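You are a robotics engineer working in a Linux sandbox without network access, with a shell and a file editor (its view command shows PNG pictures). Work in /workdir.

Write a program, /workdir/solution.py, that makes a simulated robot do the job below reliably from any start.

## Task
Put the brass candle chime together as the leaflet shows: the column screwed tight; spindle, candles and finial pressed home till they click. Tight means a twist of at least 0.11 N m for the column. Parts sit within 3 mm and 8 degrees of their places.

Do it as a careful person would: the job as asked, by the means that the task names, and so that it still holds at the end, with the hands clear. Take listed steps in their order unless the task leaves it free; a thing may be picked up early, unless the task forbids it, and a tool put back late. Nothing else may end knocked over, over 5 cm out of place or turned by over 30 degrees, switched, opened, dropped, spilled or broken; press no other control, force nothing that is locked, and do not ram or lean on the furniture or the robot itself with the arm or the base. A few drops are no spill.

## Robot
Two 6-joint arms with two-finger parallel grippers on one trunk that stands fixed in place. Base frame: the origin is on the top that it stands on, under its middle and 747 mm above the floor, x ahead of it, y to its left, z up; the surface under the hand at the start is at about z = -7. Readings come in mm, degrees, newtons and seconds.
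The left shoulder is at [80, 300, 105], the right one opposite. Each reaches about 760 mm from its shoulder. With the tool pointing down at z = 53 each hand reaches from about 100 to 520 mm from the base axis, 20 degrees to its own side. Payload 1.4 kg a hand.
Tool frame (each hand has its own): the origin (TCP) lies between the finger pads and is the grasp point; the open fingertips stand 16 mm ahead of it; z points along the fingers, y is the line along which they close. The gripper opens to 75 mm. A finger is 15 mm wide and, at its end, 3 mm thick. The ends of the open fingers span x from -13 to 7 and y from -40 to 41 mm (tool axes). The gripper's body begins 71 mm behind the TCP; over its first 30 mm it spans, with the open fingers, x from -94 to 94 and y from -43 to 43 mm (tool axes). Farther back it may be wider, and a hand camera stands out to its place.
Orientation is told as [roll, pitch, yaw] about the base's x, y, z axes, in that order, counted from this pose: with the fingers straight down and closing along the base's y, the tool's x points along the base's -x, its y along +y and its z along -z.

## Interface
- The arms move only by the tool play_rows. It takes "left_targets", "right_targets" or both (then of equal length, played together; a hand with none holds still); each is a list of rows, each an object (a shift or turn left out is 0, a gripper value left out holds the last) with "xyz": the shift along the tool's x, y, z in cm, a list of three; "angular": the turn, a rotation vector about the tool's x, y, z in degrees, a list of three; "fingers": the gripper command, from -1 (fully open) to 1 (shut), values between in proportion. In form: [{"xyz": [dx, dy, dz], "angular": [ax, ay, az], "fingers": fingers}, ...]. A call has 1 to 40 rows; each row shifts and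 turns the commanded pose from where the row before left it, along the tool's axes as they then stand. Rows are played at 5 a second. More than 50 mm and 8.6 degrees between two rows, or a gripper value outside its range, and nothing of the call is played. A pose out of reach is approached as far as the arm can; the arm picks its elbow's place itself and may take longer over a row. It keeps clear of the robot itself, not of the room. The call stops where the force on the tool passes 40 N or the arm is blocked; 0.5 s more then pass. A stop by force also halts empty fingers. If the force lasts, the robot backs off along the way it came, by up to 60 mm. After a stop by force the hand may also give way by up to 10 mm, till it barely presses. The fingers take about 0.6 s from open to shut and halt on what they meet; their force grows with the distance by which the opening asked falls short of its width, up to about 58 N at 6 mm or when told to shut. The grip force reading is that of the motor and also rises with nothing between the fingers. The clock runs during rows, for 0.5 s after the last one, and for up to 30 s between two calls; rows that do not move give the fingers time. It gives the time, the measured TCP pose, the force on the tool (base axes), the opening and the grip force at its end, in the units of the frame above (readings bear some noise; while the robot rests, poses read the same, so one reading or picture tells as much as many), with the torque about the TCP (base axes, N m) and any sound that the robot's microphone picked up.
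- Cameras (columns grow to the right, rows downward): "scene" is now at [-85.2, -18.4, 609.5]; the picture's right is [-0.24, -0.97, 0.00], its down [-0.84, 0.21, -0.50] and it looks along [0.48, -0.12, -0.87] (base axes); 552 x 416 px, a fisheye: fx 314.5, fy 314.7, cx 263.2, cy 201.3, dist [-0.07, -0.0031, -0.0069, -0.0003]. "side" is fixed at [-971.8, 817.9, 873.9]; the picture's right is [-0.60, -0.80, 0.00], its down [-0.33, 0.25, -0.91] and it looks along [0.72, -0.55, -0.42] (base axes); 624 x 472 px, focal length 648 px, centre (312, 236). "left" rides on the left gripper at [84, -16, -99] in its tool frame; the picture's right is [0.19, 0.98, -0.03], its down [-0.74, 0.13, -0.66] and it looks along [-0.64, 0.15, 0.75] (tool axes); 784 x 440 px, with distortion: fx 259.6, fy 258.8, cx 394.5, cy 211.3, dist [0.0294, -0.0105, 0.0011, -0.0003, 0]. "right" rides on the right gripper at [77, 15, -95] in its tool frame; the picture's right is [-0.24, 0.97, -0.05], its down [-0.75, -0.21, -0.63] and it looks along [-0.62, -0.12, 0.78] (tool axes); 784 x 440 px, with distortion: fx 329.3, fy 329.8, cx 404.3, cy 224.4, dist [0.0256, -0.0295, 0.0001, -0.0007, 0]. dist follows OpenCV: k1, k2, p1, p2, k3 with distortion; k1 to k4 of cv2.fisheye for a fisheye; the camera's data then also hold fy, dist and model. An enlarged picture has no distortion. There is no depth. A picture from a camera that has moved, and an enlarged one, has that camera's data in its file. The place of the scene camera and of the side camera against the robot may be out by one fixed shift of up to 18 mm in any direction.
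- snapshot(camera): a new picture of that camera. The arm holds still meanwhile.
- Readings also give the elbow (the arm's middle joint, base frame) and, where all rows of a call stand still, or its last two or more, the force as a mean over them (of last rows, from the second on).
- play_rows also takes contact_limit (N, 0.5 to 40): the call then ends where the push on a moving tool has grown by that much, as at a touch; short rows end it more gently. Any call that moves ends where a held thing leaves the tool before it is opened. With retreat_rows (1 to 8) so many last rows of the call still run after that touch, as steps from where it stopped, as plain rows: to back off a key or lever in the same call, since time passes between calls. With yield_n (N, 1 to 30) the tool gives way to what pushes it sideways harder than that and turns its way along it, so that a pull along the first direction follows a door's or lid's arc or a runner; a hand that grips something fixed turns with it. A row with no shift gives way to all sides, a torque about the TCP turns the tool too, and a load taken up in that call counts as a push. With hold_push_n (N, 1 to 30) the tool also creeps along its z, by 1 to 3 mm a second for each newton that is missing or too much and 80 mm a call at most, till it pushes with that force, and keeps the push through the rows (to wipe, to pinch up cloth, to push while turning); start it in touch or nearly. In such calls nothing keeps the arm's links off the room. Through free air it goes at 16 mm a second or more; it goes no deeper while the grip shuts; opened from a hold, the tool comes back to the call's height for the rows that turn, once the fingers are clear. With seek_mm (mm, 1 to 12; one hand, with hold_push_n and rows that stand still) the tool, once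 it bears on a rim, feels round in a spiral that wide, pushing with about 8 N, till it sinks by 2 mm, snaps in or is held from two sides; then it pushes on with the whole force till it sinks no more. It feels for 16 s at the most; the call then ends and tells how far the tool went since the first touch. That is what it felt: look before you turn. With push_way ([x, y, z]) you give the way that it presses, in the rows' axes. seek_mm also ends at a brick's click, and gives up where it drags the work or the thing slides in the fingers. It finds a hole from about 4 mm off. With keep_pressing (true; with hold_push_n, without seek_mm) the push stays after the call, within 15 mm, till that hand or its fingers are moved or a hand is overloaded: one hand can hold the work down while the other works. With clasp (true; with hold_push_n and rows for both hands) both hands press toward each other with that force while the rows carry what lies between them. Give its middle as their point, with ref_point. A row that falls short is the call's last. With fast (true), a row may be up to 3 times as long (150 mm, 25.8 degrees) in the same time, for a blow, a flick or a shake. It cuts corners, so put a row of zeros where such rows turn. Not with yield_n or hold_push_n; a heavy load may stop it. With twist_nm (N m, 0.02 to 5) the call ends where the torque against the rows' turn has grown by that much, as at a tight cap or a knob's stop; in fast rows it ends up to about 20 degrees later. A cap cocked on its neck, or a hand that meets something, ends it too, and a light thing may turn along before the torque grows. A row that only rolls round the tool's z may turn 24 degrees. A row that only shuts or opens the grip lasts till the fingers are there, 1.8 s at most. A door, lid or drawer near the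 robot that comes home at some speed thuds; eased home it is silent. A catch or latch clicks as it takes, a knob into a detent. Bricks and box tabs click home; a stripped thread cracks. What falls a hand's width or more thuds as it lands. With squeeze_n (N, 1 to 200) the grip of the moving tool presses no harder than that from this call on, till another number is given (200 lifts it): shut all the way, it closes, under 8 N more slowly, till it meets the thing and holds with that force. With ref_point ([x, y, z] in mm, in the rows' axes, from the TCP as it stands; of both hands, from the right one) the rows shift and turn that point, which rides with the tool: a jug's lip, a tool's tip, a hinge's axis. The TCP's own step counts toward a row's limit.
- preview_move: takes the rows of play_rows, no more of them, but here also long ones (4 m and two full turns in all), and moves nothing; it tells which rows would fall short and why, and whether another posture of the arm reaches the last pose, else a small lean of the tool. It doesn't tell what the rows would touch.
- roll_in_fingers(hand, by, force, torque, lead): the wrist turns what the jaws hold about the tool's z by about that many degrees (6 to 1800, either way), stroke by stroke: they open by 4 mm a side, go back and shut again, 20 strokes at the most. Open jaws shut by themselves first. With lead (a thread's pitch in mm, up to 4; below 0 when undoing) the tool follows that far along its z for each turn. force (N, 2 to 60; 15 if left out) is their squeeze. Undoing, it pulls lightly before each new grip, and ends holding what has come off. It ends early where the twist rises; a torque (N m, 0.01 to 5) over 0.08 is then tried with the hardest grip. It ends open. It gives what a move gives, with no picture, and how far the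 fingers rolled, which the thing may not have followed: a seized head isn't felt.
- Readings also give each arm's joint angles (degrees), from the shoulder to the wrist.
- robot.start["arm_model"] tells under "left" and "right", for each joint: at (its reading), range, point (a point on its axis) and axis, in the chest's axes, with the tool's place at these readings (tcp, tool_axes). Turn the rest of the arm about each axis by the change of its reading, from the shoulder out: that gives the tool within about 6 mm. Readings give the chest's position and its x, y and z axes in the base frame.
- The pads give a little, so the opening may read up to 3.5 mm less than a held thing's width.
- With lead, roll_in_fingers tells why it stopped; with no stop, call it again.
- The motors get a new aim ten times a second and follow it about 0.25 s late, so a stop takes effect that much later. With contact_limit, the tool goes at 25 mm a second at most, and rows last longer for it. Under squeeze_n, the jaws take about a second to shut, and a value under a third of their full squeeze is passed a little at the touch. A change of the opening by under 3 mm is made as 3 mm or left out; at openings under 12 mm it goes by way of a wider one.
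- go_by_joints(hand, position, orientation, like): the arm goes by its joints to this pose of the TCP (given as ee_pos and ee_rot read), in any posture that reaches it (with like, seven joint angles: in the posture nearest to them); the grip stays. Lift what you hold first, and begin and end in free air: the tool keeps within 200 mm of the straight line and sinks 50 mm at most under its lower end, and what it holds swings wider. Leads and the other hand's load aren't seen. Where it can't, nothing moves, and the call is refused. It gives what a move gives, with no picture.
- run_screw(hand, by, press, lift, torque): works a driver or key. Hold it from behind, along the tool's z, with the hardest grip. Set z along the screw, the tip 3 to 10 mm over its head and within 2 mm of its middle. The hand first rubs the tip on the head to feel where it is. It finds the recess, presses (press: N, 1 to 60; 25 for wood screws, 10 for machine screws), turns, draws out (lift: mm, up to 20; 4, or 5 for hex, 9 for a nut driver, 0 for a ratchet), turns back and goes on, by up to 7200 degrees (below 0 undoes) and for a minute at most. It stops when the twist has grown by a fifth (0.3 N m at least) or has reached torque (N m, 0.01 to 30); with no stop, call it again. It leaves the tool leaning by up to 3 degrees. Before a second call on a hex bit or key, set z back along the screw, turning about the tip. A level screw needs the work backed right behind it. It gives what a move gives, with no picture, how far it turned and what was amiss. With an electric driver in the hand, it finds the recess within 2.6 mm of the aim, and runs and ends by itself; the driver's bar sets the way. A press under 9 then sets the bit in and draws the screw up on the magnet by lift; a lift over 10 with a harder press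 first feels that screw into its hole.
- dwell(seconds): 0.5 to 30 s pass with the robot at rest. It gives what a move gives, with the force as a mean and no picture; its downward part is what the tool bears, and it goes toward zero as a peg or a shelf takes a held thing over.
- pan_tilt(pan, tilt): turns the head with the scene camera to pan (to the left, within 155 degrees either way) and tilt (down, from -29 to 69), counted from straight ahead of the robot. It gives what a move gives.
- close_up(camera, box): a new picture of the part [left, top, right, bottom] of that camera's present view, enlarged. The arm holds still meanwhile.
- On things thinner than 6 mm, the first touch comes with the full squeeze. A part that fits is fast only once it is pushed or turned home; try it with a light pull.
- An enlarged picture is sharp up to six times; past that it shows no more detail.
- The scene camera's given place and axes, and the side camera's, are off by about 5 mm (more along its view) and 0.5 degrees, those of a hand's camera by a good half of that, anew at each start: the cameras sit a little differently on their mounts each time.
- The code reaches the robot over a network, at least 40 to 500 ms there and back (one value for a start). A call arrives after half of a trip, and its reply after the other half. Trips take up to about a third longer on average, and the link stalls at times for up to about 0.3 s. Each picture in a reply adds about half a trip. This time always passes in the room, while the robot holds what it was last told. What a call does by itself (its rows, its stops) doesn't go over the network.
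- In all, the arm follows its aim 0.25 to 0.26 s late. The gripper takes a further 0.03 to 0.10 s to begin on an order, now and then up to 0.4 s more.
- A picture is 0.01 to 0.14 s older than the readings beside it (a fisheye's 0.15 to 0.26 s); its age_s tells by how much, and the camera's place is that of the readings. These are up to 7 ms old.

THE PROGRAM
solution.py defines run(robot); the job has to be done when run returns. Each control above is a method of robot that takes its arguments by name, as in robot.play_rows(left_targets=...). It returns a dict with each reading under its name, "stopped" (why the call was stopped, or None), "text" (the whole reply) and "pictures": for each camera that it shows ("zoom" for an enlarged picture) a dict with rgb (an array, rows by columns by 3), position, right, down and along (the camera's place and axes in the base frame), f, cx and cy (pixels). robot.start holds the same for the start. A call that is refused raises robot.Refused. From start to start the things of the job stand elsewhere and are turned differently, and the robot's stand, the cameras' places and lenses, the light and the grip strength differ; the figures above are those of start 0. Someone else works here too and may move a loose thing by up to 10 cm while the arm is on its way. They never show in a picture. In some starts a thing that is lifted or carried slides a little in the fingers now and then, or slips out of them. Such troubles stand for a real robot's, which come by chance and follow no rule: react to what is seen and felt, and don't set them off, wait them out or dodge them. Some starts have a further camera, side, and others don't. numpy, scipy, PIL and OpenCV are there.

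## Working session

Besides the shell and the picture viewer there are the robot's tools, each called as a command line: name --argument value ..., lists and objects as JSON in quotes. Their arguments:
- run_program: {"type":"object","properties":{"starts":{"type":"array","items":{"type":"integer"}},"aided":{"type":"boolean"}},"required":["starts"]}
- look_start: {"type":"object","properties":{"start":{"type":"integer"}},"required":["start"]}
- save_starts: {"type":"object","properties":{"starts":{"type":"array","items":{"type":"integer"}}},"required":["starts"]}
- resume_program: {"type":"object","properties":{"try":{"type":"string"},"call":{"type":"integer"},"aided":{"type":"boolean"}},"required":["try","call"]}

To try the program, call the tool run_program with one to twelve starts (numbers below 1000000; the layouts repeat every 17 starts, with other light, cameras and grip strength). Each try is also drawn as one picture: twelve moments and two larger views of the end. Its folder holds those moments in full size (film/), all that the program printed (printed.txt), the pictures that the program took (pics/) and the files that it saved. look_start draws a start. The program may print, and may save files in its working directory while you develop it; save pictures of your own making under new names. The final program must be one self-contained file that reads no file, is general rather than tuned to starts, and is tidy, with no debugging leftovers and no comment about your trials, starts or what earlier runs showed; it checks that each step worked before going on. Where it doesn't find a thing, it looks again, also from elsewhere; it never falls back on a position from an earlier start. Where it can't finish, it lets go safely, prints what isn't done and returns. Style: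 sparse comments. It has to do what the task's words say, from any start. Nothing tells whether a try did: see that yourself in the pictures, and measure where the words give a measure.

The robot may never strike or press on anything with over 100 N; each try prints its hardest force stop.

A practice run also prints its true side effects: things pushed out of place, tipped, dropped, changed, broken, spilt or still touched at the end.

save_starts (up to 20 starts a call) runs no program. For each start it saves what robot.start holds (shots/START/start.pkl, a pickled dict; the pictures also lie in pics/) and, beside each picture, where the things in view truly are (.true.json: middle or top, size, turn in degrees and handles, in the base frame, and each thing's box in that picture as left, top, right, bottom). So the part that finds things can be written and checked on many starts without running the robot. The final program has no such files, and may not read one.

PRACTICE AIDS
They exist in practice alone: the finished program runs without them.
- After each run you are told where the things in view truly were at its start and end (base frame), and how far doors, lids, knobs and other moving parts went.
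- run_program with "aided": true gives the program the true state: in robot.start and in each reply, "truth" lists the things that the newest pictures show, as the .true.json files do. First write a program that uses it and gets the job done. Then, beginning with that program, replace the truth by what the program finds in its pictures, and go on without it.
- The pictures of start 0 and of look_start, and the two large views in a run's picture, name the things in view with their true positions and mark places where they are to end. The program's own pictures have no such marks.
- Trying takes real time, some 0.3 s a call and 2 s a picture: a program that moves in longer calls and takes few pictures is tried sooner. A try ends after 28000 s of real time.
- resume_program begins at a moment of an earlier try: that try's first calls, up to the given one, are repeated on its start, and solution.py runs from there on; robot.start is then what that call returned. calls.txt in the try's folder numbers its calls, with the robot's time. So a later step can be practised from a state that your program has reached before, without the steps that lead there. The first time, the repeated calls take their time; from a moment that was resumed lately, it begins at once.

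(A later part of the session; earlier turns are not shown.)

```bash
cd /workdir && cat src/i_cell.py src/j_plan.py
```

```text
from h_find import *  # DEV
import dev  # DEV


# ---------------------------------------------------------------- the workplace: looking and moving about

class Cell:
    def __init__(self, robot):
        self.link, self.belief, self.rng = Link(robot), Belief(), np.random.default_rng(1)
        self.arms = self.link.arms = [Arm(self.link, self.belief, side) for side in ('left', 'right')]
        self.bodies = [Body(self.belief, kind) for kind in (
            BASE, LEAFLET, PARTS_BOARD, CANDLE_BOARD, FAN, CAROUSEL, COLUMN, *[CANDLE] * 4, FINIAL, BELL, BELL, SPINDLE)]
        self.base, self.boards = self.bodies[0], self.bodies[2:4]
        self.base.put(pose(p=(300, 0, -7)), spread(100, 0))
        self.clutter = np.zeros((0, 3))
        self.link.call('pan_tilt', pan=0, tilt=55)
        picture = self.link.call('snapshot', camera='scene')['pictures']['scene']
        self.head = Camera(self.belief, 'scene', picture, camera_pose(picture), spread(10, 0.6))

    def all(self, kind):
        return [b for b in self.bodies if b.kind is kind]

    def loose(self, kind):
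        return [b for b in self.all(kind) if not b.fitted]

    def open_seats(self):
        """The empty seats of the first step of the leaflet that has any."""
        taken = [b.seat for b in self.base.riders]
        return next(filter(None, ([seat for seat in seats if seat not in taken] for seats in STEPS)), [])

    def mates_of(self, seat):
        return [self.base] + [b for b in self.base.riders if b.seat.place == seat.place]

    def attach(self, body, seat, T):
        body.put(T, spread((0.3, 0.3, 1.5), (0.5, 0.5, 5)), self.base)
        body.seat = seat
        self.base.riders.append(body)

    def other(self, arm):
        return self.arms[arm is self.arms[0]]

    def table(self):
        return self.base.point(0)[2]

    def floor(self, points):
        """The height of the table, board or base under each point."""
        height = np.zeros(len(points))
        for b in self.boards:
            if b.known:
                height[(abs(apply(inv(b.pose()), points)[:, :2]) < b.shape.cage[-1, :2] + 2).all(1)] = BOARD_Z
        height[norm(points[:, :2] - self.base.point(0)[:2], axis=1) < 80 * self.base.known] = PLATE_Z
        return self.table() + height

    def solids(self, but=(), arms=None):
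        found = [(b.shape, b.pose()) for b in self.bodies if b.known and b not in but]
        return found + [s for arm in (self.arms if arms is None else arms) for s in arm.solids()] + [(FIXED, pose())]

    def doubt(self, body, other, point=None):
        """Covariance of the body's shift (of its middle, or at the point) and turn against the other."""
        basis = twist_basis(np.eye(3), body.middle() if point is None else point)
        J = np.linalg.solve(basis, body.twist() - other.twist())
        return J @ self.belief.cov @ J.T

    def go(self, arm, q, **allowed):
        way = Space(self, arm, **allowed).route(arm.angles(), q)
        if way is None:
            raise Setback(f'no clear way for the {arm.side} arm')
        arm.follow([*paced(way), q])
        arm.trim = np.zeros(6)

    def park(self, arm):
        if travel(arm.angles(), arm.parked) > 40:
            self.go(arm, arm.parked)

    def rise(self):
        for arm in self.arms:
            T = arm.pose()
            way = arm.solve(np.array([T, nudged(T, np.r_[0, 0, 50, 0, -14 * RAD, 0])]))
            arm.follow(paced([*way, HOME, arm.parked]))

    def viewpoints(self, arm, middle, near, far, low, high, count=8000):
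        """Random postures whose camera sees the middle past the fingers, with the ways from it to the camera."""
        def draw(a, b):
            return self.rng.uniform(a, b, count)
        outward = spin(2, draw(0, 360)) @ spin(1, 90 - draw(low, high))
        eyes = outward @ spin(0, 180) @ spin(2, draw(0, 360)) @ spin(1, draw(-30, 30)) @ spin(0, draw(-22, -4))
        eyes[:, :3, 3] = middle + outward[:, :3, 2] * draw(near, far)[:, None]
        q = arm.solve(eyes @ inv(arm.camera.local()))
        good = (arm.slack(q) > 5) & (abs(q[:, 4]) < 65)
        return q[good], eyes[good, :3, 3] - middle

    def high_viewpoints(self, arm, *where):
        postures = self.viewpoints(arm, *where, 16000)[0]
        return postures[arm.tool_at(postures)[:, 2, 3] > self.table() + 160]

    def sees(self, arm, q, points, but=()):
        """The share of the points that the arm's camera would see from the posture q."""
        frames = chain(arm.mount, q)
        eye = frames[-1] @ arm.camera.local()
        shown = arm.camera.lens.shows(apply(inv(eye), points), 12)
        return (shown & unhidden(points, eye[:3, 3], self.solids(but, [self.other(arm)]) + arm.solids(frames))).mean()

    def go_to_best(self, arm, postures, costs, test, **allowed):
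        """Takes a cheap posture that is clear, passes the test and can be got to."""
        space, failures = Space(self, arm, **allowed), 0
        ranks = np.unique((np.linspace(0, 1, 400, endpoint=False) ** 2 * len(costs)).astype(int))[:len(costs)]
        for q in postures[np.argsort(costs)[ranks]]:
            if failures < 3 and space.clearance(q) > 22 and test(q):
                if way := space.route(arm.angles(), q):
                    arm.follow([*paced(way), q])
                    return True
                failures += 1
        return False

    def trace(self, view, body, T):
        solids = [] if body.kind is OPEN_JAWS else self.solids([body, *body.riders])
        trace = Trace(view, body, T, solids)
        return trace if len(trace) >= 20 else None

    def look(self, camera, body, *others):
        points = np.vstack([b.skin() for b in (body, *others)])
        return self.link.view(camera, points, 6 + 2 * math.sqrt(self.doubt(body, camera).diagonal()[:3].max()))

    def sight(self, body, *views, least=0.55, widest=9):
        """Fits a body whose place is roughly known. True if it is there, False if not, None if it is out of sight."""
        T = expected = body.pose()
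        traces = [t for t in (self.trace(view, body, T) for view in views if view) if t and t.share > 0.1]
        if not traces:
            return None
        doubt = self.doubt(body, traces[-1].view.camera) + np.diag(spread(0.7, 0.3) ** 2)
        saved, best, clear = self.belief.save(), (least, None), max(t.share for t in traces) > 0.55
        for widen in (1, 3, 9):
            if widen <= widest and best[0] < least + 0.05:
                T = search(traces, T, widen * doubt, self.rng, 1000 * widen)[0]
                traces = [self.trace(t.view, body, T) or t for t in traces]
                # An unlikely miss loosens the belief rather than bending it, and has to fit the better.
                miss = apply(T, body.shape.middle) - apply(expected, body.shape.middle)
                surprise = ramp(math.sqrt(miss @ np.linalg.solve(doubt[:3, :3], miss)), 2.5, 6)
                if not body.fitted:
                    body.estimate.loosen(surprise * body.freedom(max(4, norm(miss))))
                for arm in filter(None, (t.view.camera.carrier for t in traces)):
                    arm.play.loosen(2 * surprise * Arm.PLAY)
                fit(self.belief, traces, {body: T})
                dev.show(traces, 'sight', miss, np.sqrt(doubt.diagonal()[:3]), surprise)  # DEV
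                supports = [t.support for t in traces]
                merit = min(np.mean(supports), min(supports) + 0.2) - 0.12 * surprise
                if merit > best[0]:
                    best = merit, self.belief.save()
                self.belief.restore(saved)
        if best[1]:
            self.belief.restore(best[1])
            return True
        return False if clear else None

    def candidates(self, body, view, tilts, anywhere=False, hints=()):
        """Scored poses of the body in this view, best first."""
        eye, table, solids = view.camera.pose()[:3, 3], self.table(), self.solids([body])
        cover = self.solids([b for b in self.bodies if anywhere and b.kind is not body.kind
                             or b.kind.colour != body.kind.colour and b.kind is not LEAFLET])

        def covered(points):
            return ~unhidden(eye + (points - eye) * (table - eye[2]) / (points[:, 2:] - eye[2]), eye, cover)

        poses = [*hints, *likely_poses(view, body, table, tilts, covered)]
        if body.kind is SPINDLE:
            # It can stand only in its holder on the board.
            poses = [T for T in poses if T[2, 2] < 0.7 or self.floor(T[None, :3, 3])[0] > table]
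            poses += [self.boards[0].pose() @ pose(p=(*p, BOARD_Z)) for p in SPINDLE_HOLDERS if self.boards[0].known]
        return sorted((polished(view, body, T, solids, self.rng) for T in poses), key=lambda pair: -pair[0])

    def identify(self, body, view, hint, anywhere=False):
        """Finds the body afresh in a close view, however it lies there."""
        saved, body.found = self.belief.save(), False
        best, rests = (0.55, saved), []
        for score, T in self.candidates(body, view, body.kind.rests, anywhere, [hint]):
            rests.append(body.kind.rest_near(T))
            trace = score > 0.25 and rests.count(rests[-1]) < 3 and self.trace(view, body, T)
            twins = [b for b in self.all(body.kind) if b.known and norm(b.middle() - apply(T, b.shape.middle)) < 9]
            if trace and not twins:
                self.set_down(body, T)
                fit(self.belief, [trace], {body: T})
                merit = min((score + trace.support) / 2, trace.support + 0.04, trace.all_round() + 0.12)
                if merit > best[0] + 0.03 or best[1] is saved and merit > 0.4:  # DEV
                    dev.show([trace], 'identify', score, trace.all_round(), trace.likeness(body.pose()), dev.off(body))  # DEV
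                if merit > best[0] and trace.likeness(body.pose()) > 0.1 and trace.share > 0.45:
                    best = merit, self.belief.save()
                self.belief.restore(saved)
        self.belief.restore(best[1])
        body.found = best[1] is not saved
        return body.found

    def set_down(self, body, T):
        """Believes the body to rest at about T."""
        if body is self.base:
            body.estimate.value = T @ pose(p=body.pivot + (0, 0, self.table() - T[2, 3]))
            body.estimate.value[:3, :3] = frame(UP, T[:3, 0])
            body.estimate.loosen(body.freedom(40), keep=(0, 0, 1, 1, 1, 0))
            return
        if body.kind.flat:
            T = pose(frame(UP, T[:3, 0]), T[:3, 3])
        body.put(T, spread(40, (body.kind.lean(T), body.kind.lean(T), 20)))
        gap = body.point(0)[2] - self.table()
        if not body.kind.flat:
            gap = body.skin()[:, 2].min() - self.floor(body.middle()[None])[0]
        J = np.linalg.solve(twist_basis(np.eye(3), body.middle()), body.twist() - self.base.twist())
        self.belief.observe(J[2:3], [-gap], 0.3 if body.kind.flat else 4)

    def find_missing(self, view, anywhere=False):
        for body in self.bodies:
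            tried = []
            tilts = body.kind.rests[:None if view.camera.carrier or anywhere or body.middle().any() else 1]
            for score, T in [] if body.known or body.fitted else self.candidates(body, view, tilts, anywhere):
                middle = apply(T, body.shape.middle)
                if score > 0.33 and len(tried) < 3 and all(norm(middle - p) > 0.5 * body.shape.radius for p in tried):
                    tried.append(middle)
                    dev.log('candidate', body.kind.name, score, middle)  # DEV
                    close = view if body.kind.shape.radius > 140 else self.link.view(
                        view.camera, apply(T, body.shape.skin), 14)
                    if close and self.identify(body, close, T, anywhere):
                        break

    def check(self, view, bodies):
        """Forgets those of the bodies that the view shows to be gone; True if there are none."""
        gone = False
        for body in [b for b in bodies if view and b.known and not b.carrier]:
            saved = self.belief.save()
            if self.sight(body, view, widest=1) is False:
                body.found = self.sight(body, self.look(view.camera, body)) is not False
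                gone |= not body.found
            elif view.camera is self.head:
                self.belief.restore(saved)
        return not gone

    def panorama(self):
        """One sharp picture of the whole table, joined from the head's enlarged ones."""
        f, (left, top, right, bottom) = 800, (-1.02, -0.6, 1.02, 0.44)
        centre = -f * np.array([left, top])
        rgb = np.zeros((round(f * (bottom - top)), round(f * (right - left)), 3), np.uint8)
        for xs, ys in [((-0.6, 0.6), (top, 0))] + [((x - 0.34, x + 0.34), (-0.24, 0.42)) for x in (-0.66, 0.66, 0)]:
            uv = self.head.lens.pixels(box(np.linspace(*xs, 5), np.linspace(*ys, 5), [1]))
            tile = self.link.enlarge(self.head, np.clip([uv.min(0), uv.max(0)], 0, self.head.lens.size - 1).ravel())
            warp = np.column_stack([np.eye(2) * f / tile.f, centre - tile.centre * f / tile.f])
            cv2.warpAffine(tile.rgb, warp, rgb.shape[1::-1], rgb, cv2.INTER_CUBIC, cv2.BORDER_TRANSPARENT)
        return View(self.head, rgb, f, centre)

    def wide_views(self):
        """The head's view, then the hands' views of one part of the table after another."""
        for arm in self.arms:
            self.park(arm)
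        yield (view := self.panorama())
        grid = table_grid(30, self.table() + 15).reshape(-1, 3)
        grid = grid[(grid[:, 0] > 20) & (grid[:, 0] < 580) & (abs(grid[:, 1]) < 640)]
        unseen = np.ones(len(grid))
        while True:
            eye = view.camera.pose()[:3, 3]
            unseen[view.inside(view.project(grid), 20) & unhidden(grid, eye, self.solids(self.all(LEAFLET)))] *= 0.1
            missing = next(b for b in self.bodies if not b.known)
            board = self.boards[missing.kind in (CANDLE, BELL)]
            clue = missing.middle() if missing.middle().any() else board.middle()
            weights = unseen * np.exp(-norm(grid - clue, axis=1) / 200)
            spot = max(grid[::3], key=lambda p: weights[norm(grid - p, axis=1) < 140].sum())
            unseen[norm(grid - spot, axis=1) < 140] *= 0.4
            arm = self.arms[int(spot[1] < 0)]
            postures, marks = self.high_viewpoints(arm, spot, 300, 420, 50, 90), spot + ring(110, 0, 16)
            self.park(self.other(arm))
            costs = travel(postures, arm.angles()) + 200 * arm.awkward(postures)
            dev.log('sweep', missing.kind.name, spot)  # DEV
            if any(self.go_to_best(arm, postures, costs, lambda q: self.sees(arm, q, marks, self.bodies) > share)
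                   for share in (0.9, 0.6)):
                yield (view := self.link.view(arm.camera, marks, 90))

    def survey(self, *needed):
        """Brings the map of the table up to date."""
        patches = []
        for count, view in enumerate(self.wide_views()):
            self.check(view, self.bodies)
            self.find_missing(view, anywhere=count > 2)
            grid = table_grid(12, self.table() + 20)
            cloth = np.nan_to_num(view.colour_at('brass', grid) + view.colour_at('red', grid)) > 0.5
            patches.append((grid[ndimage.binary_opening(cloth, np.ones((4, 4)))], view.camera.pose()[:3, 3]))
            if all(b.known for b in (self.bodies if count < 6 else needed)) or count == 14:
                break
        if not all(b.known for b in needed):
            raise Setback('not found: ' + ', '.join(b.kind.name for b in needed if not b.known))
        if all(b.known for b in self.bodies):
            parts = cKDTree(np.vstack([b.skin() for b in self.bodies]))
            cloth = np.vstack([points[unhidden(points, eye, self.solids(arms=()))] for points, eye in patches])
            self.clutter = np.vstack([self.clutter, cloth[parts.query(cloth)[0] > 35] + 15 * UP])
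        holders = [b.point(0) + HOLDER for b in self.all(SPINDLE) + self.all(CANDLE)
                   if b.known and not b.carrier and b.axis()[2] > 0.9]
        self.clutter = thinned(np.vstack([self.clutter, *holders]), 5)

    def calibrate(self, arm):
        """Learns the arm's errors by looking at the base from postures that differ widely."""
        postures, place = self.high_viewpoints(arm, self.base.point(25), 190, 400, 28, 85), self.base.skin()
        marks, visited, sightings, prior = place[::25], [], [], self.belief.save()
        while len(sightings) < 7 and len(visited) < len(sightings) + 2:
            costs = 0.05 * travel(postures, arm.angles()) + 40 * arm.awkward(postures)
            if visited:
                costs -= norm((postures[:, None] - visited) * (1.5, 1, 1, 1, 1, 0.7), axis=2).min(1)
            if not self.go_to_best(arm, postures, costs, lambda q: self.sees(arm, q, marks, [self.base]) > 0.8):
                break
            visited.append(arm.angles())
            for body in [self.base] if sightings else [arm.jaws, self.base]:
                if self.sight(body, view := self.look(arm.camera, body), least=0.6, widest=3):
                    sightings.append((arm.reported, body, view))
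        self.park(arm)
        learnt, now = self.belief.save(), arm.reported
        self.belief.restore(prior)
        self.check(self.look(self.head, self.base), [self.base])
        if not self.base.known or abs(self.base.skin() - place).max() > 2.5 or len(sightings) < 5:
            raise Setback(f'the {arm.side} camera could not be tied to the base')
        # A second pass starts near the answer, where the filter's linear model holds.
        self.belief.restore((learnt[0], prior[1]))
        for reported, body, view in sightings:
            arm.stands_at(reported)
            self.sight(body, view, least=0.6, widest=3)
        arm.stands_at(now)
        arm.calibrated = True
from i_cell import *  # DEV


# ---------------------------------------------------------------- choosing grasps

SPINS = spin(2, np.arange(0, 360, 12))
SLANTS = [0] + [way * a for a in (12, 24, 36, 46, 54, 62, 72, 82, 90, 100, 112, 124) for way in (1, -1)]
HOVER, LIFT, SPARE, SNUG, HARDEST = 55, 35, 16, 9, 32
NO_PLAN = math.inf, None, None
UNSURE = 100                # the cost of a move after which a part still cannot be fitted at once


@dataclass
class Grasp:
    arm: Arm
    hold: np.ndarray        # the tool's pose in the part's frame
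    part: np.ndarray        # that frame, as it stood when the grasp was chosen
    band: Band
    spare: float = SPARE    # how much wider than the part the fingers open
    slant: float = 0        # between the fingers and the part's axis
    cost: float = 0

    def tool(self, body):
        return (body.pose() if body.kind is CAROUSEL else realigned(self.part, body.pose())) @ self.hold


def present_grasp(arm):
    return Grasp(arm, inv(arm.held.local()), arm.held.pose(), Band(0, 0, arm.opening))


def holds_for(band, slant):
    """The tool's poses at the band, from the deepest grip to the shallowest."""
    room = band.height - band.lowest - 5.5 * abs(math.sin(slant * RAD))
    least = 15.5 - room / math.cos(slant * RAD) if abs(slant) < 50 else 0
    depths = np.unique(np.maximum([5, 9, 11, 13], least))
    return np.array([backed(raised(spin(1, 180 - slant), band.height), depth) for depth in depths])


def grasps(cell, body, T, anyhow=False):
    """For each arm, band and slant, the best way to take the body from the pose T."""
    spins = pose(T[:3, :3].T @ frame(T[:3, 2], UP)) @ (SPINS if T[2, 2] > 0.8 else spin(2, np.arange(0, 360, 4)))
    spaces = [Space(cell, arm, body, alone=True) for arm in cell.arms]
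    for slant, band, space in itertools.product(SLANTS, body.kind.bands + body.kind.handles * anyhow, spaces):
        space.load, space.target, best = None, apply(T, body.shape.skin), None
        holds = (pose(p=(*band.place, 0)) @ spins @ holds_for(band, slant)[:, None]).reshape(-1, 4, 4)
        tools = T @ holds
        paths = np.stack([tools, backed(tools, 20), backed(tools, HOVER), raised(tools, LIFT)], 1)
        extra = 0.7 * (np.arange(len(holds)) // len(spins)) + 8 * abs(tools[:, 2, 1])
        for spare in (SPARE, SNUG):
            space.opening = band.width + spare
            cost, k = space.cheapest(paths, extra + 3 * (spare == SNUG), best.cost if best else math.inf)
            if k is not None:
                best = Grasp(space.arm, holds[k], T, band, spare, slant, cost)
        if best:
            yield best


def turning_grasp(cell, body, drop):
    """The grasp from which a hand can go farthest clockwise round the standing body, and how far that is."""
    parts, found = (body.pose() @ SPINS)[::-1], []
    spaces = [Space(cell, arm, body, alone=True) for arm in cell.arms]
    for slant, band, space in itertools.product((0, 6, -6, 14, -14, 24, -24), body.kind.bands, spaces):
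        space.opening, hold = band.width + SPARE, holds_for(band, slant)[0]
        q = space.arm.solve(np.stack([raised(parts @ hold, h) for h in (-drop, 2)], 1))
        fine = [space.arm.slack(pair).min() > 3 and space.clearance(pair[0], 2) > 12 for pair in q]
        for k, part in enumerate(parts):
            count = (fine[k:] + fine[:k] + [False]).index(False)
            if count > 2 and space.arm.slack(space.arm.solve(backed(part @ hold, HOVER))) > 1:
                cost = abs(slant) + 15 * space.arm.awkward(np.roll(q, -k, 0)[:count]).max() - 12 * count
                found.append((Grasp(space.arm, hold, part, band, cost=cost), 12 * (count - 1)))
    return min(found, key=lambda pair: pair[0].cost, default=(None, 0))


def placing(space, body, local, width, goal, seat=None, bound=math.inf):
    """The cost of lowering a body held at local to the goal, and the goal turned to suit that; None if none does."""
    space.opening, space.load, space.target = width + SNUG, apply(local, body.shape.skin), None
    goals, rise = goal @ SPINS, seat.meet - seat.home + 20 if seat else LIFT
    tools = goals @ inv(local)
    extra = 8 * abs(tools[:, 2, 1])
    if seat and seat.finish == 'press':
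        q = space.arm.solve(tools)
        give = torques_from(q, HARDEST, local[:3, 3]) / STIFFNESS
        extra += 12 * ramp(space.arm.slack(q - give), 2, -6) + np.nan_to_num(norm(give, axis=1)) / 15
    cost, k = space.cheapest(np.stack([tools, raised(tools, rise / 2), raised(tools, rise)], 1), extra, bound)
    return cost, None if k is None else goals[k]


def best_transfer(cell, body, T, options, goals, seat=None):
    """The cheapest of these grasps that can bring the body from T to one of the goals: cost, grasp, goal's index."""
    mates = cell.mates_of(seat) if seat else ()
    best, spaces = NO_PLAN, {arm: Space(cell, arm, body, mates, alone=True) for arm in cell.arms}
    for grasp in options:
        start = grasp.cost + (grasp.slant / 35) ** 2
        if start - grasp.cost > best[0]:
            break
        local = inv(grasp.part @ grasp.hold) @ T
        for k, goal in enumerate(goals):
            cost, goal = placing(spaces[grasp.arm], body, local, grasp.band.width, goal, seat, best[0] - start)
            if goal is not None:
                best = start + cost, grasp, k
    return best


def to_seat(cell, body, T, seats, options=None):
    goals = [cell.base.pose() @ seat.pose() for seat in seats]
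    return best_transfer(cell, body, T, options or grasps(cell, body, T), goals, seats[0])


@contextmanager
def foreseen(cell, body):
    """Pretends that the steps before the body's are done, and gives its seats."""
    saved, count = cell.belief.save(), len(cell.base.riders)
    while (seats := cell.open_seats())[0].kind is not body.kind:
        cell.attach(cell.loose(seats[0].kind)[0], seats[0], cell.base.pose() @ seats[0].pose())
    yield seats
    while len(cell.base.riders) > count:
        cell.base.riders.pop().carrier = None
    cell.belief.restore(saved)


def free_spots(cell, body):
    """Level places with room round them, the roomiest and nearest to the base first."""
    grid = table_grid(20, cell.table() + 20).reshape(-1, 3)
    grid = grid[(grid[:, 0] > 140) & (grid[:, 0] < 480) & (abs(grid[:, 1]) < 520)]
    things = [b.skin() for b in cell.bodies if b.known and b is not body] + [GUARDED.skin, FIXED.skin, cell.clutter]
    room = cKDTree(np.vstack(things)[:, :2]).query(grid[:, :2])[0]
    grid[:, 2] = cell.floor(grid)
    cramped = ramp(norm(abs(grid[:, :2]) - SHOULDER, axis=1), 220, 100)
    costs, spots = 0.12 * abs(norm(grid - cell.base.middle(), axis=1) - 220) - np.minimum(room, 80) + 40 * cramped, []
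    for k in np.argsort(costs):
        if room[k] > max(body.shape.cage[-1, 0] + 18, 0.8 * body.shape.radius) and all(norm(grid[k] - p) > 70 for p in spots):
            spots.append(grid[k])
    return spots[:12]


def resting_poses(cell, body, tilt, arms):
    """Ways to put the body down at that tilt, the most promising first: on its side, with its top toward an arm."""
    rolls = [spin(1, tilt) @ spin(2, roll) @ pose(p=-body.shape.middle) for roll in (0, body.kind.period / 2)]
    height, k = min((-apply(T, body.shape.skin)[:, 2].min(), k) for k, T in enumerate(rolls))
    ranked = []
    for rank, spot in enumerate(free_spots(cell, body)):
        for arm, turn in itertools.product(arms, range(-135, 181, 45)) if tilt else [(arms[0], 0)]:
            T = pose(frame(UP, arm.mount[:3, 3] - spot), spot + height * UP) @ spin(2, turn) @ rolls[k]
            ranked.append((rank + abs(turn) / 20, T))
    return [T for _, T in sorted(ranked, key=lambda pair: pair[0])[:80]]


def to_spot(cell, body, options):
    """The cost, grasp and pose for putting the body where it is easier to fit from; upright if that can be done."""
    arms, found = [arm for arm in cell.arms if any(grasp.arm is arm for grasp in options)], [NO_PLAN]
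    slender = body.kind.lean(pose()) == 1
    for tilt in sorted((tilt for tilt in body.kind.rests if arms and tilt < 180), reverse=slender):
        for goal in resting_poses(cell, body, tilt, arms):
            cost, grasp, _ = best_transfer(cell, body, body.pose(), options, [goal])
            if grasp:
                with foreseen(cell, body) as seats:
                    then = to_seat(cell, body, goal, seats)[0]
                found.append((cost + min(then, UNSURE + len(found)), grasp, goal))
            if sum(plan[0] < UNSURE for plan in found) == 4 or len(found) > 16:
                break
        if any(plan[0] < UNSURE for plan in found):
            break
    return min(found, key=lambda plan: plan[0])
```

```bash
cd /workdir && cat src/l_fit.py; cat tools/ed.py tools/st.sh tools/lg.sh tools/build.py
```

```text
from k_work import *  # DEV


# ---------------------------------------------------------------- fitting a part

class Fitting:
    """Brings the part that an arm holds to its seat, watched by all cameras that can see it."""

    def __init__(self, cell, arm, seat):
        self.cell, self.arm, self.body, self.seat = cell, arm, arm.held, seat
        self.mates = cell.mates_of(seat)
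        self.guide = self.mates[:3][-1]
        self.cameras, self.turn, self.clicks = [arm.camera, cell.head], self.body.pose(), cell.link.clicks

    def frame(self):
        """The base's frame, as the guiding part stands on it."""
        return self.guide.pose() @ inv(self.guide.seat.pose()) if self.guide.fitted else self.guide.pose()

    def tool(self, height):
        return realigned(self.turn, self.frame() @ self.seat.pose(height)) @ inv(self.body.local())

    def tip(self):
        """Where part and mate meet."""
        return apply(self.frame(), (*self.seat.place, self.seat.meet + self.body.kind.mouth))

    def place(self):
        """How far the part's mouth is off the mate's axis, and the part's height."""
        mouth = self.body.kind.mouth
        return apply(inv(self.frame() @ self.seat.pose(mouth)), self.body.point(mouth))

    def post_watcher(self):
        """Sets the other hand's camera across the first one's line of sight."""
        cell, arm, tip = self.cell, self.arm, self.tip()
        watcher, home = cell.other(arm), arm.solve(self.tool(self.seat.home))
        postures, ways = cell.viewpoints(watcher, tip, 170, 420, 8, 55, 20000)
        along = unit((arm.camera.pose()[:3, 3] - tip)[:2])
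        costs = (4 * (unit(ways[:, :2]) @ along) ** 2 + 2 * unit(ways)[:, 2] + norm(ways, axis=1) / 120
                 + watcher.awkward(postures))
        marks = np.vstack([tip + ring(7, z, 6) for z in (-12, -3, 8, 20)])
        beside = [home, home - arm.burden(home, HARDEST * (self.seat.finish == 'press')) / STIFFNESS]
        if any(cell.go_to_best(watcher, postures, costs, beside=beside,
                               test=lambda q: cell.sees(watcher, q, marks, [self.guide, self.body]) > share)
               for share in (0.85, 0.5)):
            self.cameras.append(watcher.camera)

    def measure(self):
        """Places part and mates by all cameras at once; the views have to agree."""
        cell, body = self.cell, self.body
        for arm in cell.arms:
            arm.shake(0.03)
        points = np.vstack([body.skin(), self.tip() + ring(22, -22, 60), self.tip() - 50 * UP])
        views = [view for camera in self.cameras if (view := cell.link.view(camera, points, 8))]
        if any([cell.sight(mate, view, widest=3) is False for view in views for mate in self.mates[:1]]):
            raise Setback('the base is not where it was')
        for mate in self.mates[1:]:
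            cell.sight(mate, *views, least=0.5, widest=1)
        views = [view for view in views if (trace := cell.trace(view, body, body.pose())) and len(trace) > 35]
        if all(view.camera is not cell.head for view in views):
            self.cameras = [camera for camera in self.cameras if camera.carrier]
        for slide in (0.3, 5):
            body.estimate.loosen(sliding(slide) if body.carrier is self.arm else spread((0, 0, slide), 0))
            if cell.sight(body, *views, least=0.5, widest=3):
                dev.log('measured', len(views), self.place(), dev.rel(body))  # DEV
                return
        raise Setback(f'the {body.kind.name} was not seen at its place')

    def approach(self):
        cell, arm, seat, body = self.cell, self.arm, self.seat, self.body
        space = Space(cell, arm, mates=self.mates, alone=True)
        self.turn = placing(space, body, body.local(), arm.opening, self.frame() @ seat.pose(), seat)[1]
        if self.turn is None:
            raise Setback(f'the {body.kind.name} cannot be fitted as it is held')
        cell.park(cell.other(arm))
        space = Space(cell, arm)
        stops = [q for q in space.above(arm.solve(self.tool(seat.meet + 20))) if space.clearance(q) > 14]
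        if stops:
            cell.go(arm, min(stops, key=lambda q: abs((arm.tool_at(q) @ body.local())[2, 3] - cell.table() - 130)))
        look_around(cell, arm, cell.base.point(0))
        look_at_load(cell, arm)
        cell.go(arm, arm.solve(self.tool(seat.meet + 20)))
        self.post_watcher()
        for camera in self.cameras:
            if camera.carrier and not cell.check(cell.look(camera, cell.base), [cell.base]):
                raise Setback('the base is not where it was')
        self.measure()

    def lower(self):
        """Lowers the part; where it lands on the rim, circles with a light push till it drops in."""
        arm, T = self.arm, self.tool(self.seat.meet - 10)
        for radius in (0, 1.5, 2.5, 3.5, 5):
            if radius:
                arm.follow(arm.solve(np.array([shifted(T, p) for p in ring(radius, 0, 12)])) + arm.trim)
            else:
                arm.glide(T, 2.5)
            dev.log('lowered', radius, self.place(), arm.force, dev.rel(self.body))  # DEV
            if self.place()[2] < self.seat.meet - 4:
                return True
        return False

    def insert(self):
        """Lines the part up just over its mate and gets it started there."""
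        arm, seat = self.arm, self.seat
        for _ in range(3):
            for _ in range(3):
                arm.settle(self.tool(seat.meet + 6), 0.7, 4)
                self.measure()
                if norm(self.place()[:2]) < 0.9:
                    break
            if self.lower():
                return
            arm.glide(self.tool(seat.meet + 10), 4)
        raise Setback(f'the {self.body.kind.name} does not go in')

    def push(self, forces):
        """Bears down with one force after another till the part clicks, and eases off."""
        q, last = self.arm.solve(self.tool(max(self.place()[2] - 1, self.seat.home))) + self.arm.trim, 0
        for force in forces:
            if self.cell.link.clicks == self.clicks:
                self.arm.follow([q] * 8, np.r_[np.linspace(last, force, 7)[1:], force, force])
                dev.log('pushed', force, self.place(), self.arm.force, dev.rel(self.body))  # DEV
                last = force
        self.arm.follow([q] * 7, np.r_[np.linspace(last, 0, 7)[1:], 0])

    def finish(self):
        cell, arm, seat, body = self.cell, self.arm, self.seat, self.body
        try:
            arm.glide(self.tool(seat.home - 4), 4)
            self.push(range(8, HARDEST + 1, 4) if seat.finish == 'press' else [2])
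            dev.log('seated', self.place(), dev.rel(body))  # DEV
        finally:
            if gripping(arm):
                T = self.frame() @ seat.pose(max(self.place()[2], seat.home))
                cell.attach(body, seat, realigned(body.pose(), T))
                let_go(cell, arm)
        self.measure()
        clicked = cell.link.clicks > self.clicks
        body.secure = seat.finish == 'press' and clicked or seat.finish == 'hang' and self.place()[2] < seat.home + 2.5
        if not body.secure and seat.finish != 'screw':
            raise Setback(f'the {body.kind.name} is not home yet')


def screw_tight(cell, body):
    """Turns the column clockwise, stroke by stroke, till it resists with well over the twist asked for."""
    def height():
        return apply(inv(cell.base.pose()), body.point(0))[2]

    def go_round(start, end, lower):
        part = realigned(grasp.part, cell.base.pose() @ body.seat.pose(height() - lower))
        angles = np.linspace(start, end, int(abs(end - start) / 8.1) + 2)[1:]
        arm.follow(arm.solve(part @ spin(2, -angles) @ grasp.hold))

    def resistance(count):
        """The least of the latest twists, beyond the friction of the joints."""
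        return min(twists[-count:]) - min(np.median(twists), 0.12)

    def look():
        cell.base.estimate.loosen(spread((0.7, 0.7, 0), (0, 0, 5)) * body.secure)
        body.estimate.loosen(spread((0, 0, 1), 0))
        view = cell.look(arm.camera, cell.base)
        if not cell.check(view, [cell.base]):
            raise Setback('the base is not where it was')
        cell.sight(body, view)

    grasp, sweep = turning_grasp(cell, body, height() - body.seat.home + 3)
    if not grasp:
        raise Setback('no hand can turn the column')
    arm, twists = grasp.arm, [0.1] * 3
    reach_for(cell, body, grasp)
    for _ in range(int(6 * 360 / sweep)):
        turn = 0
        try:
            arm.open_to(0)
            while turn < sweep and not body.secure and abs(arm.opening - grasp.band.width) < 5:
                go_round(turn, turn := min(turn + (4 if resistance(1) > 0.07 else 16), sweep), 2)
                twists.append(arm.moment[2])
                body.secure = resistance(2) > 1.5 * TIGHT_TWIST
        finally:
            arm.open_to(grasp.band.width + SPARE)
        dev.log('stroke', turn, twists[-13:], height(), dev.rel(body))  # DEV
        if body.secure or not turn:
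            break
        go_round(turn, 0, 0)
        look()
    withdraw(cell, arm, body)
    look()
    dev.log('screwed', body.secure, height(), dev.rel(body))  # DEV
    body.secure &= height() < body.seat.home + 2
    if not body.secure:
        raise Setback('the column is not tight yet')
    body.put(cell.base.pose() @ body.seat.pose(), spread(0.2, 0.2), cell.base)
def sub(f,a,b,n=1):
    f='/workdir/src/'+f if '/' not in f else f
    s=open(f).read(); assert s.count(a)>=1,('missing',f,a); assert n==0 or s.count(a)==n,('count',s.count(a),f,a); open(f,'w').write(s.replace(a,b))
def redef(f,name,text):
    """replace def/class `name` (as the header begins, e.g. 'def fit(') by text"""
    f='/workdir/src/'+f if '/' not in f else f
    L=open(f).read().split('\n'); I=[i for i,l in enumerate(L) if l.strip().startswith(name)]; assert len(I)==1,(name,I)
    i=I[0]; ind=len(L[i])-len(L[i].lstrip()); j=i+1
    while j<len(L) and (not L[j].strip() or len(L[j])-len(L[j].lstrip())>ind): j+=1
    while not L[j-1].strip(): j-=1
    if not text.strip():
        while j<len(L) and not L[j].strip(): j+=1
        L[i:j]=[]
    else: L[i:j]=text.strip('\n').split('\n')
    open(f,'w').write('\n'.join(L))
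#!/bin/bash
# st.sh RUN : one line of events per try
for d in /workdir/runs/$1*; do echo -n "$(basename $d): "; grep "PLAN\|SETBACK\|RELOC\|thud\|REFUSED" $d/log.txt | sed 's/|[0-9]*|[0-9]*//' | awk '{ if ($2=="PLAN") { sub(/fan wheel/,"fan"); printf "%s:%s(%.0f %s%s) ", $1,substr($3,1,3),$4,substr($5,1,1),$6 } else if ($2=="SETBACK") { $2=""; gsub(/ the /," "); printf "[%s] ", substr($0,1,60) } else if ($2=="RELOCATE") printf "%s:RELOC-%s ",$1,$3; else printf "%s:THUD ",$1 }'; tail -1 $d/log.txt | cut -d' ' -f1; done
#!/bin/bash
# lg.sh run [from-pattern] : compact log
f=$(ls -d /workdir/runs/*$1* | tail -1)/log.txt
sed -n "/${2:-.}/,\$p" $f | sed 's/  */ /g; s/\[ /[/g; s/ \]/]/g; s/|[0-9]*|[0-9]*//' | cut -c1-${3:-170}
"""build.py [out] : join src into one file, check for undefined and unused names"""
import glob,re,sys,ast,builtins,symtable,collections
out=sys.argv[1] if len(sys.argv)>1 else '/tmp/built.py'
text='\n'.join(''.join(l for l in open(f) if not l.rstrip().endswith('# DEV')) for f in sorted(glob.glob('/workdir/src/?_*.py')))
text=re.sub(r'\n{4,}','\n\n\n',text); open(out,'w').write(text)
g={}; exec(compile(text,out,'exec'),g)
def walk(t):
    for s in t.get_symbols():
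        if t.get_name()!='top' and s.is_global() and s.is_referenced() and s.get_name() not in g and not hasattr(builtins,s.get_name()): print('UNDEFINED',s.get_name(),'in',t.get_name())
    for c in t.get_children(): walk(c)
walk(symtable.symtable(text,out,'exec'))
if '-u' in sys.argv:
    W=collections.Counter(re.findall(r'[A-Za-z_]\w*',text))
    for n in ast.walk(ast.parse(text)):
        name=getattr(n,'name',None) or (isinstance(getattr(n,'ctx',0),ast.Store) and (getattr(n,'id',None) or getattr(n,'attr',None))) or getattr(n,'arg',None)*isinstance(n,ast.arg) if not isinstance(n,ast.keyword) and (hasattr(n,'name') or hasattr(n,'arg') or isinstance(getattr(n,'ctx',0),ast.Store) and not isinstance(n,(ast.Tuple,ast.Subscript,ast.Starred,ast.List))) else None
        if name and W[name]==1: print('unused',name)
    for i,l in enumerate(text.split('\n')):
        if len(l)>120: print('long',i+1,l.strip()[:60])
print(len(text.split('\n')),'lines')
```

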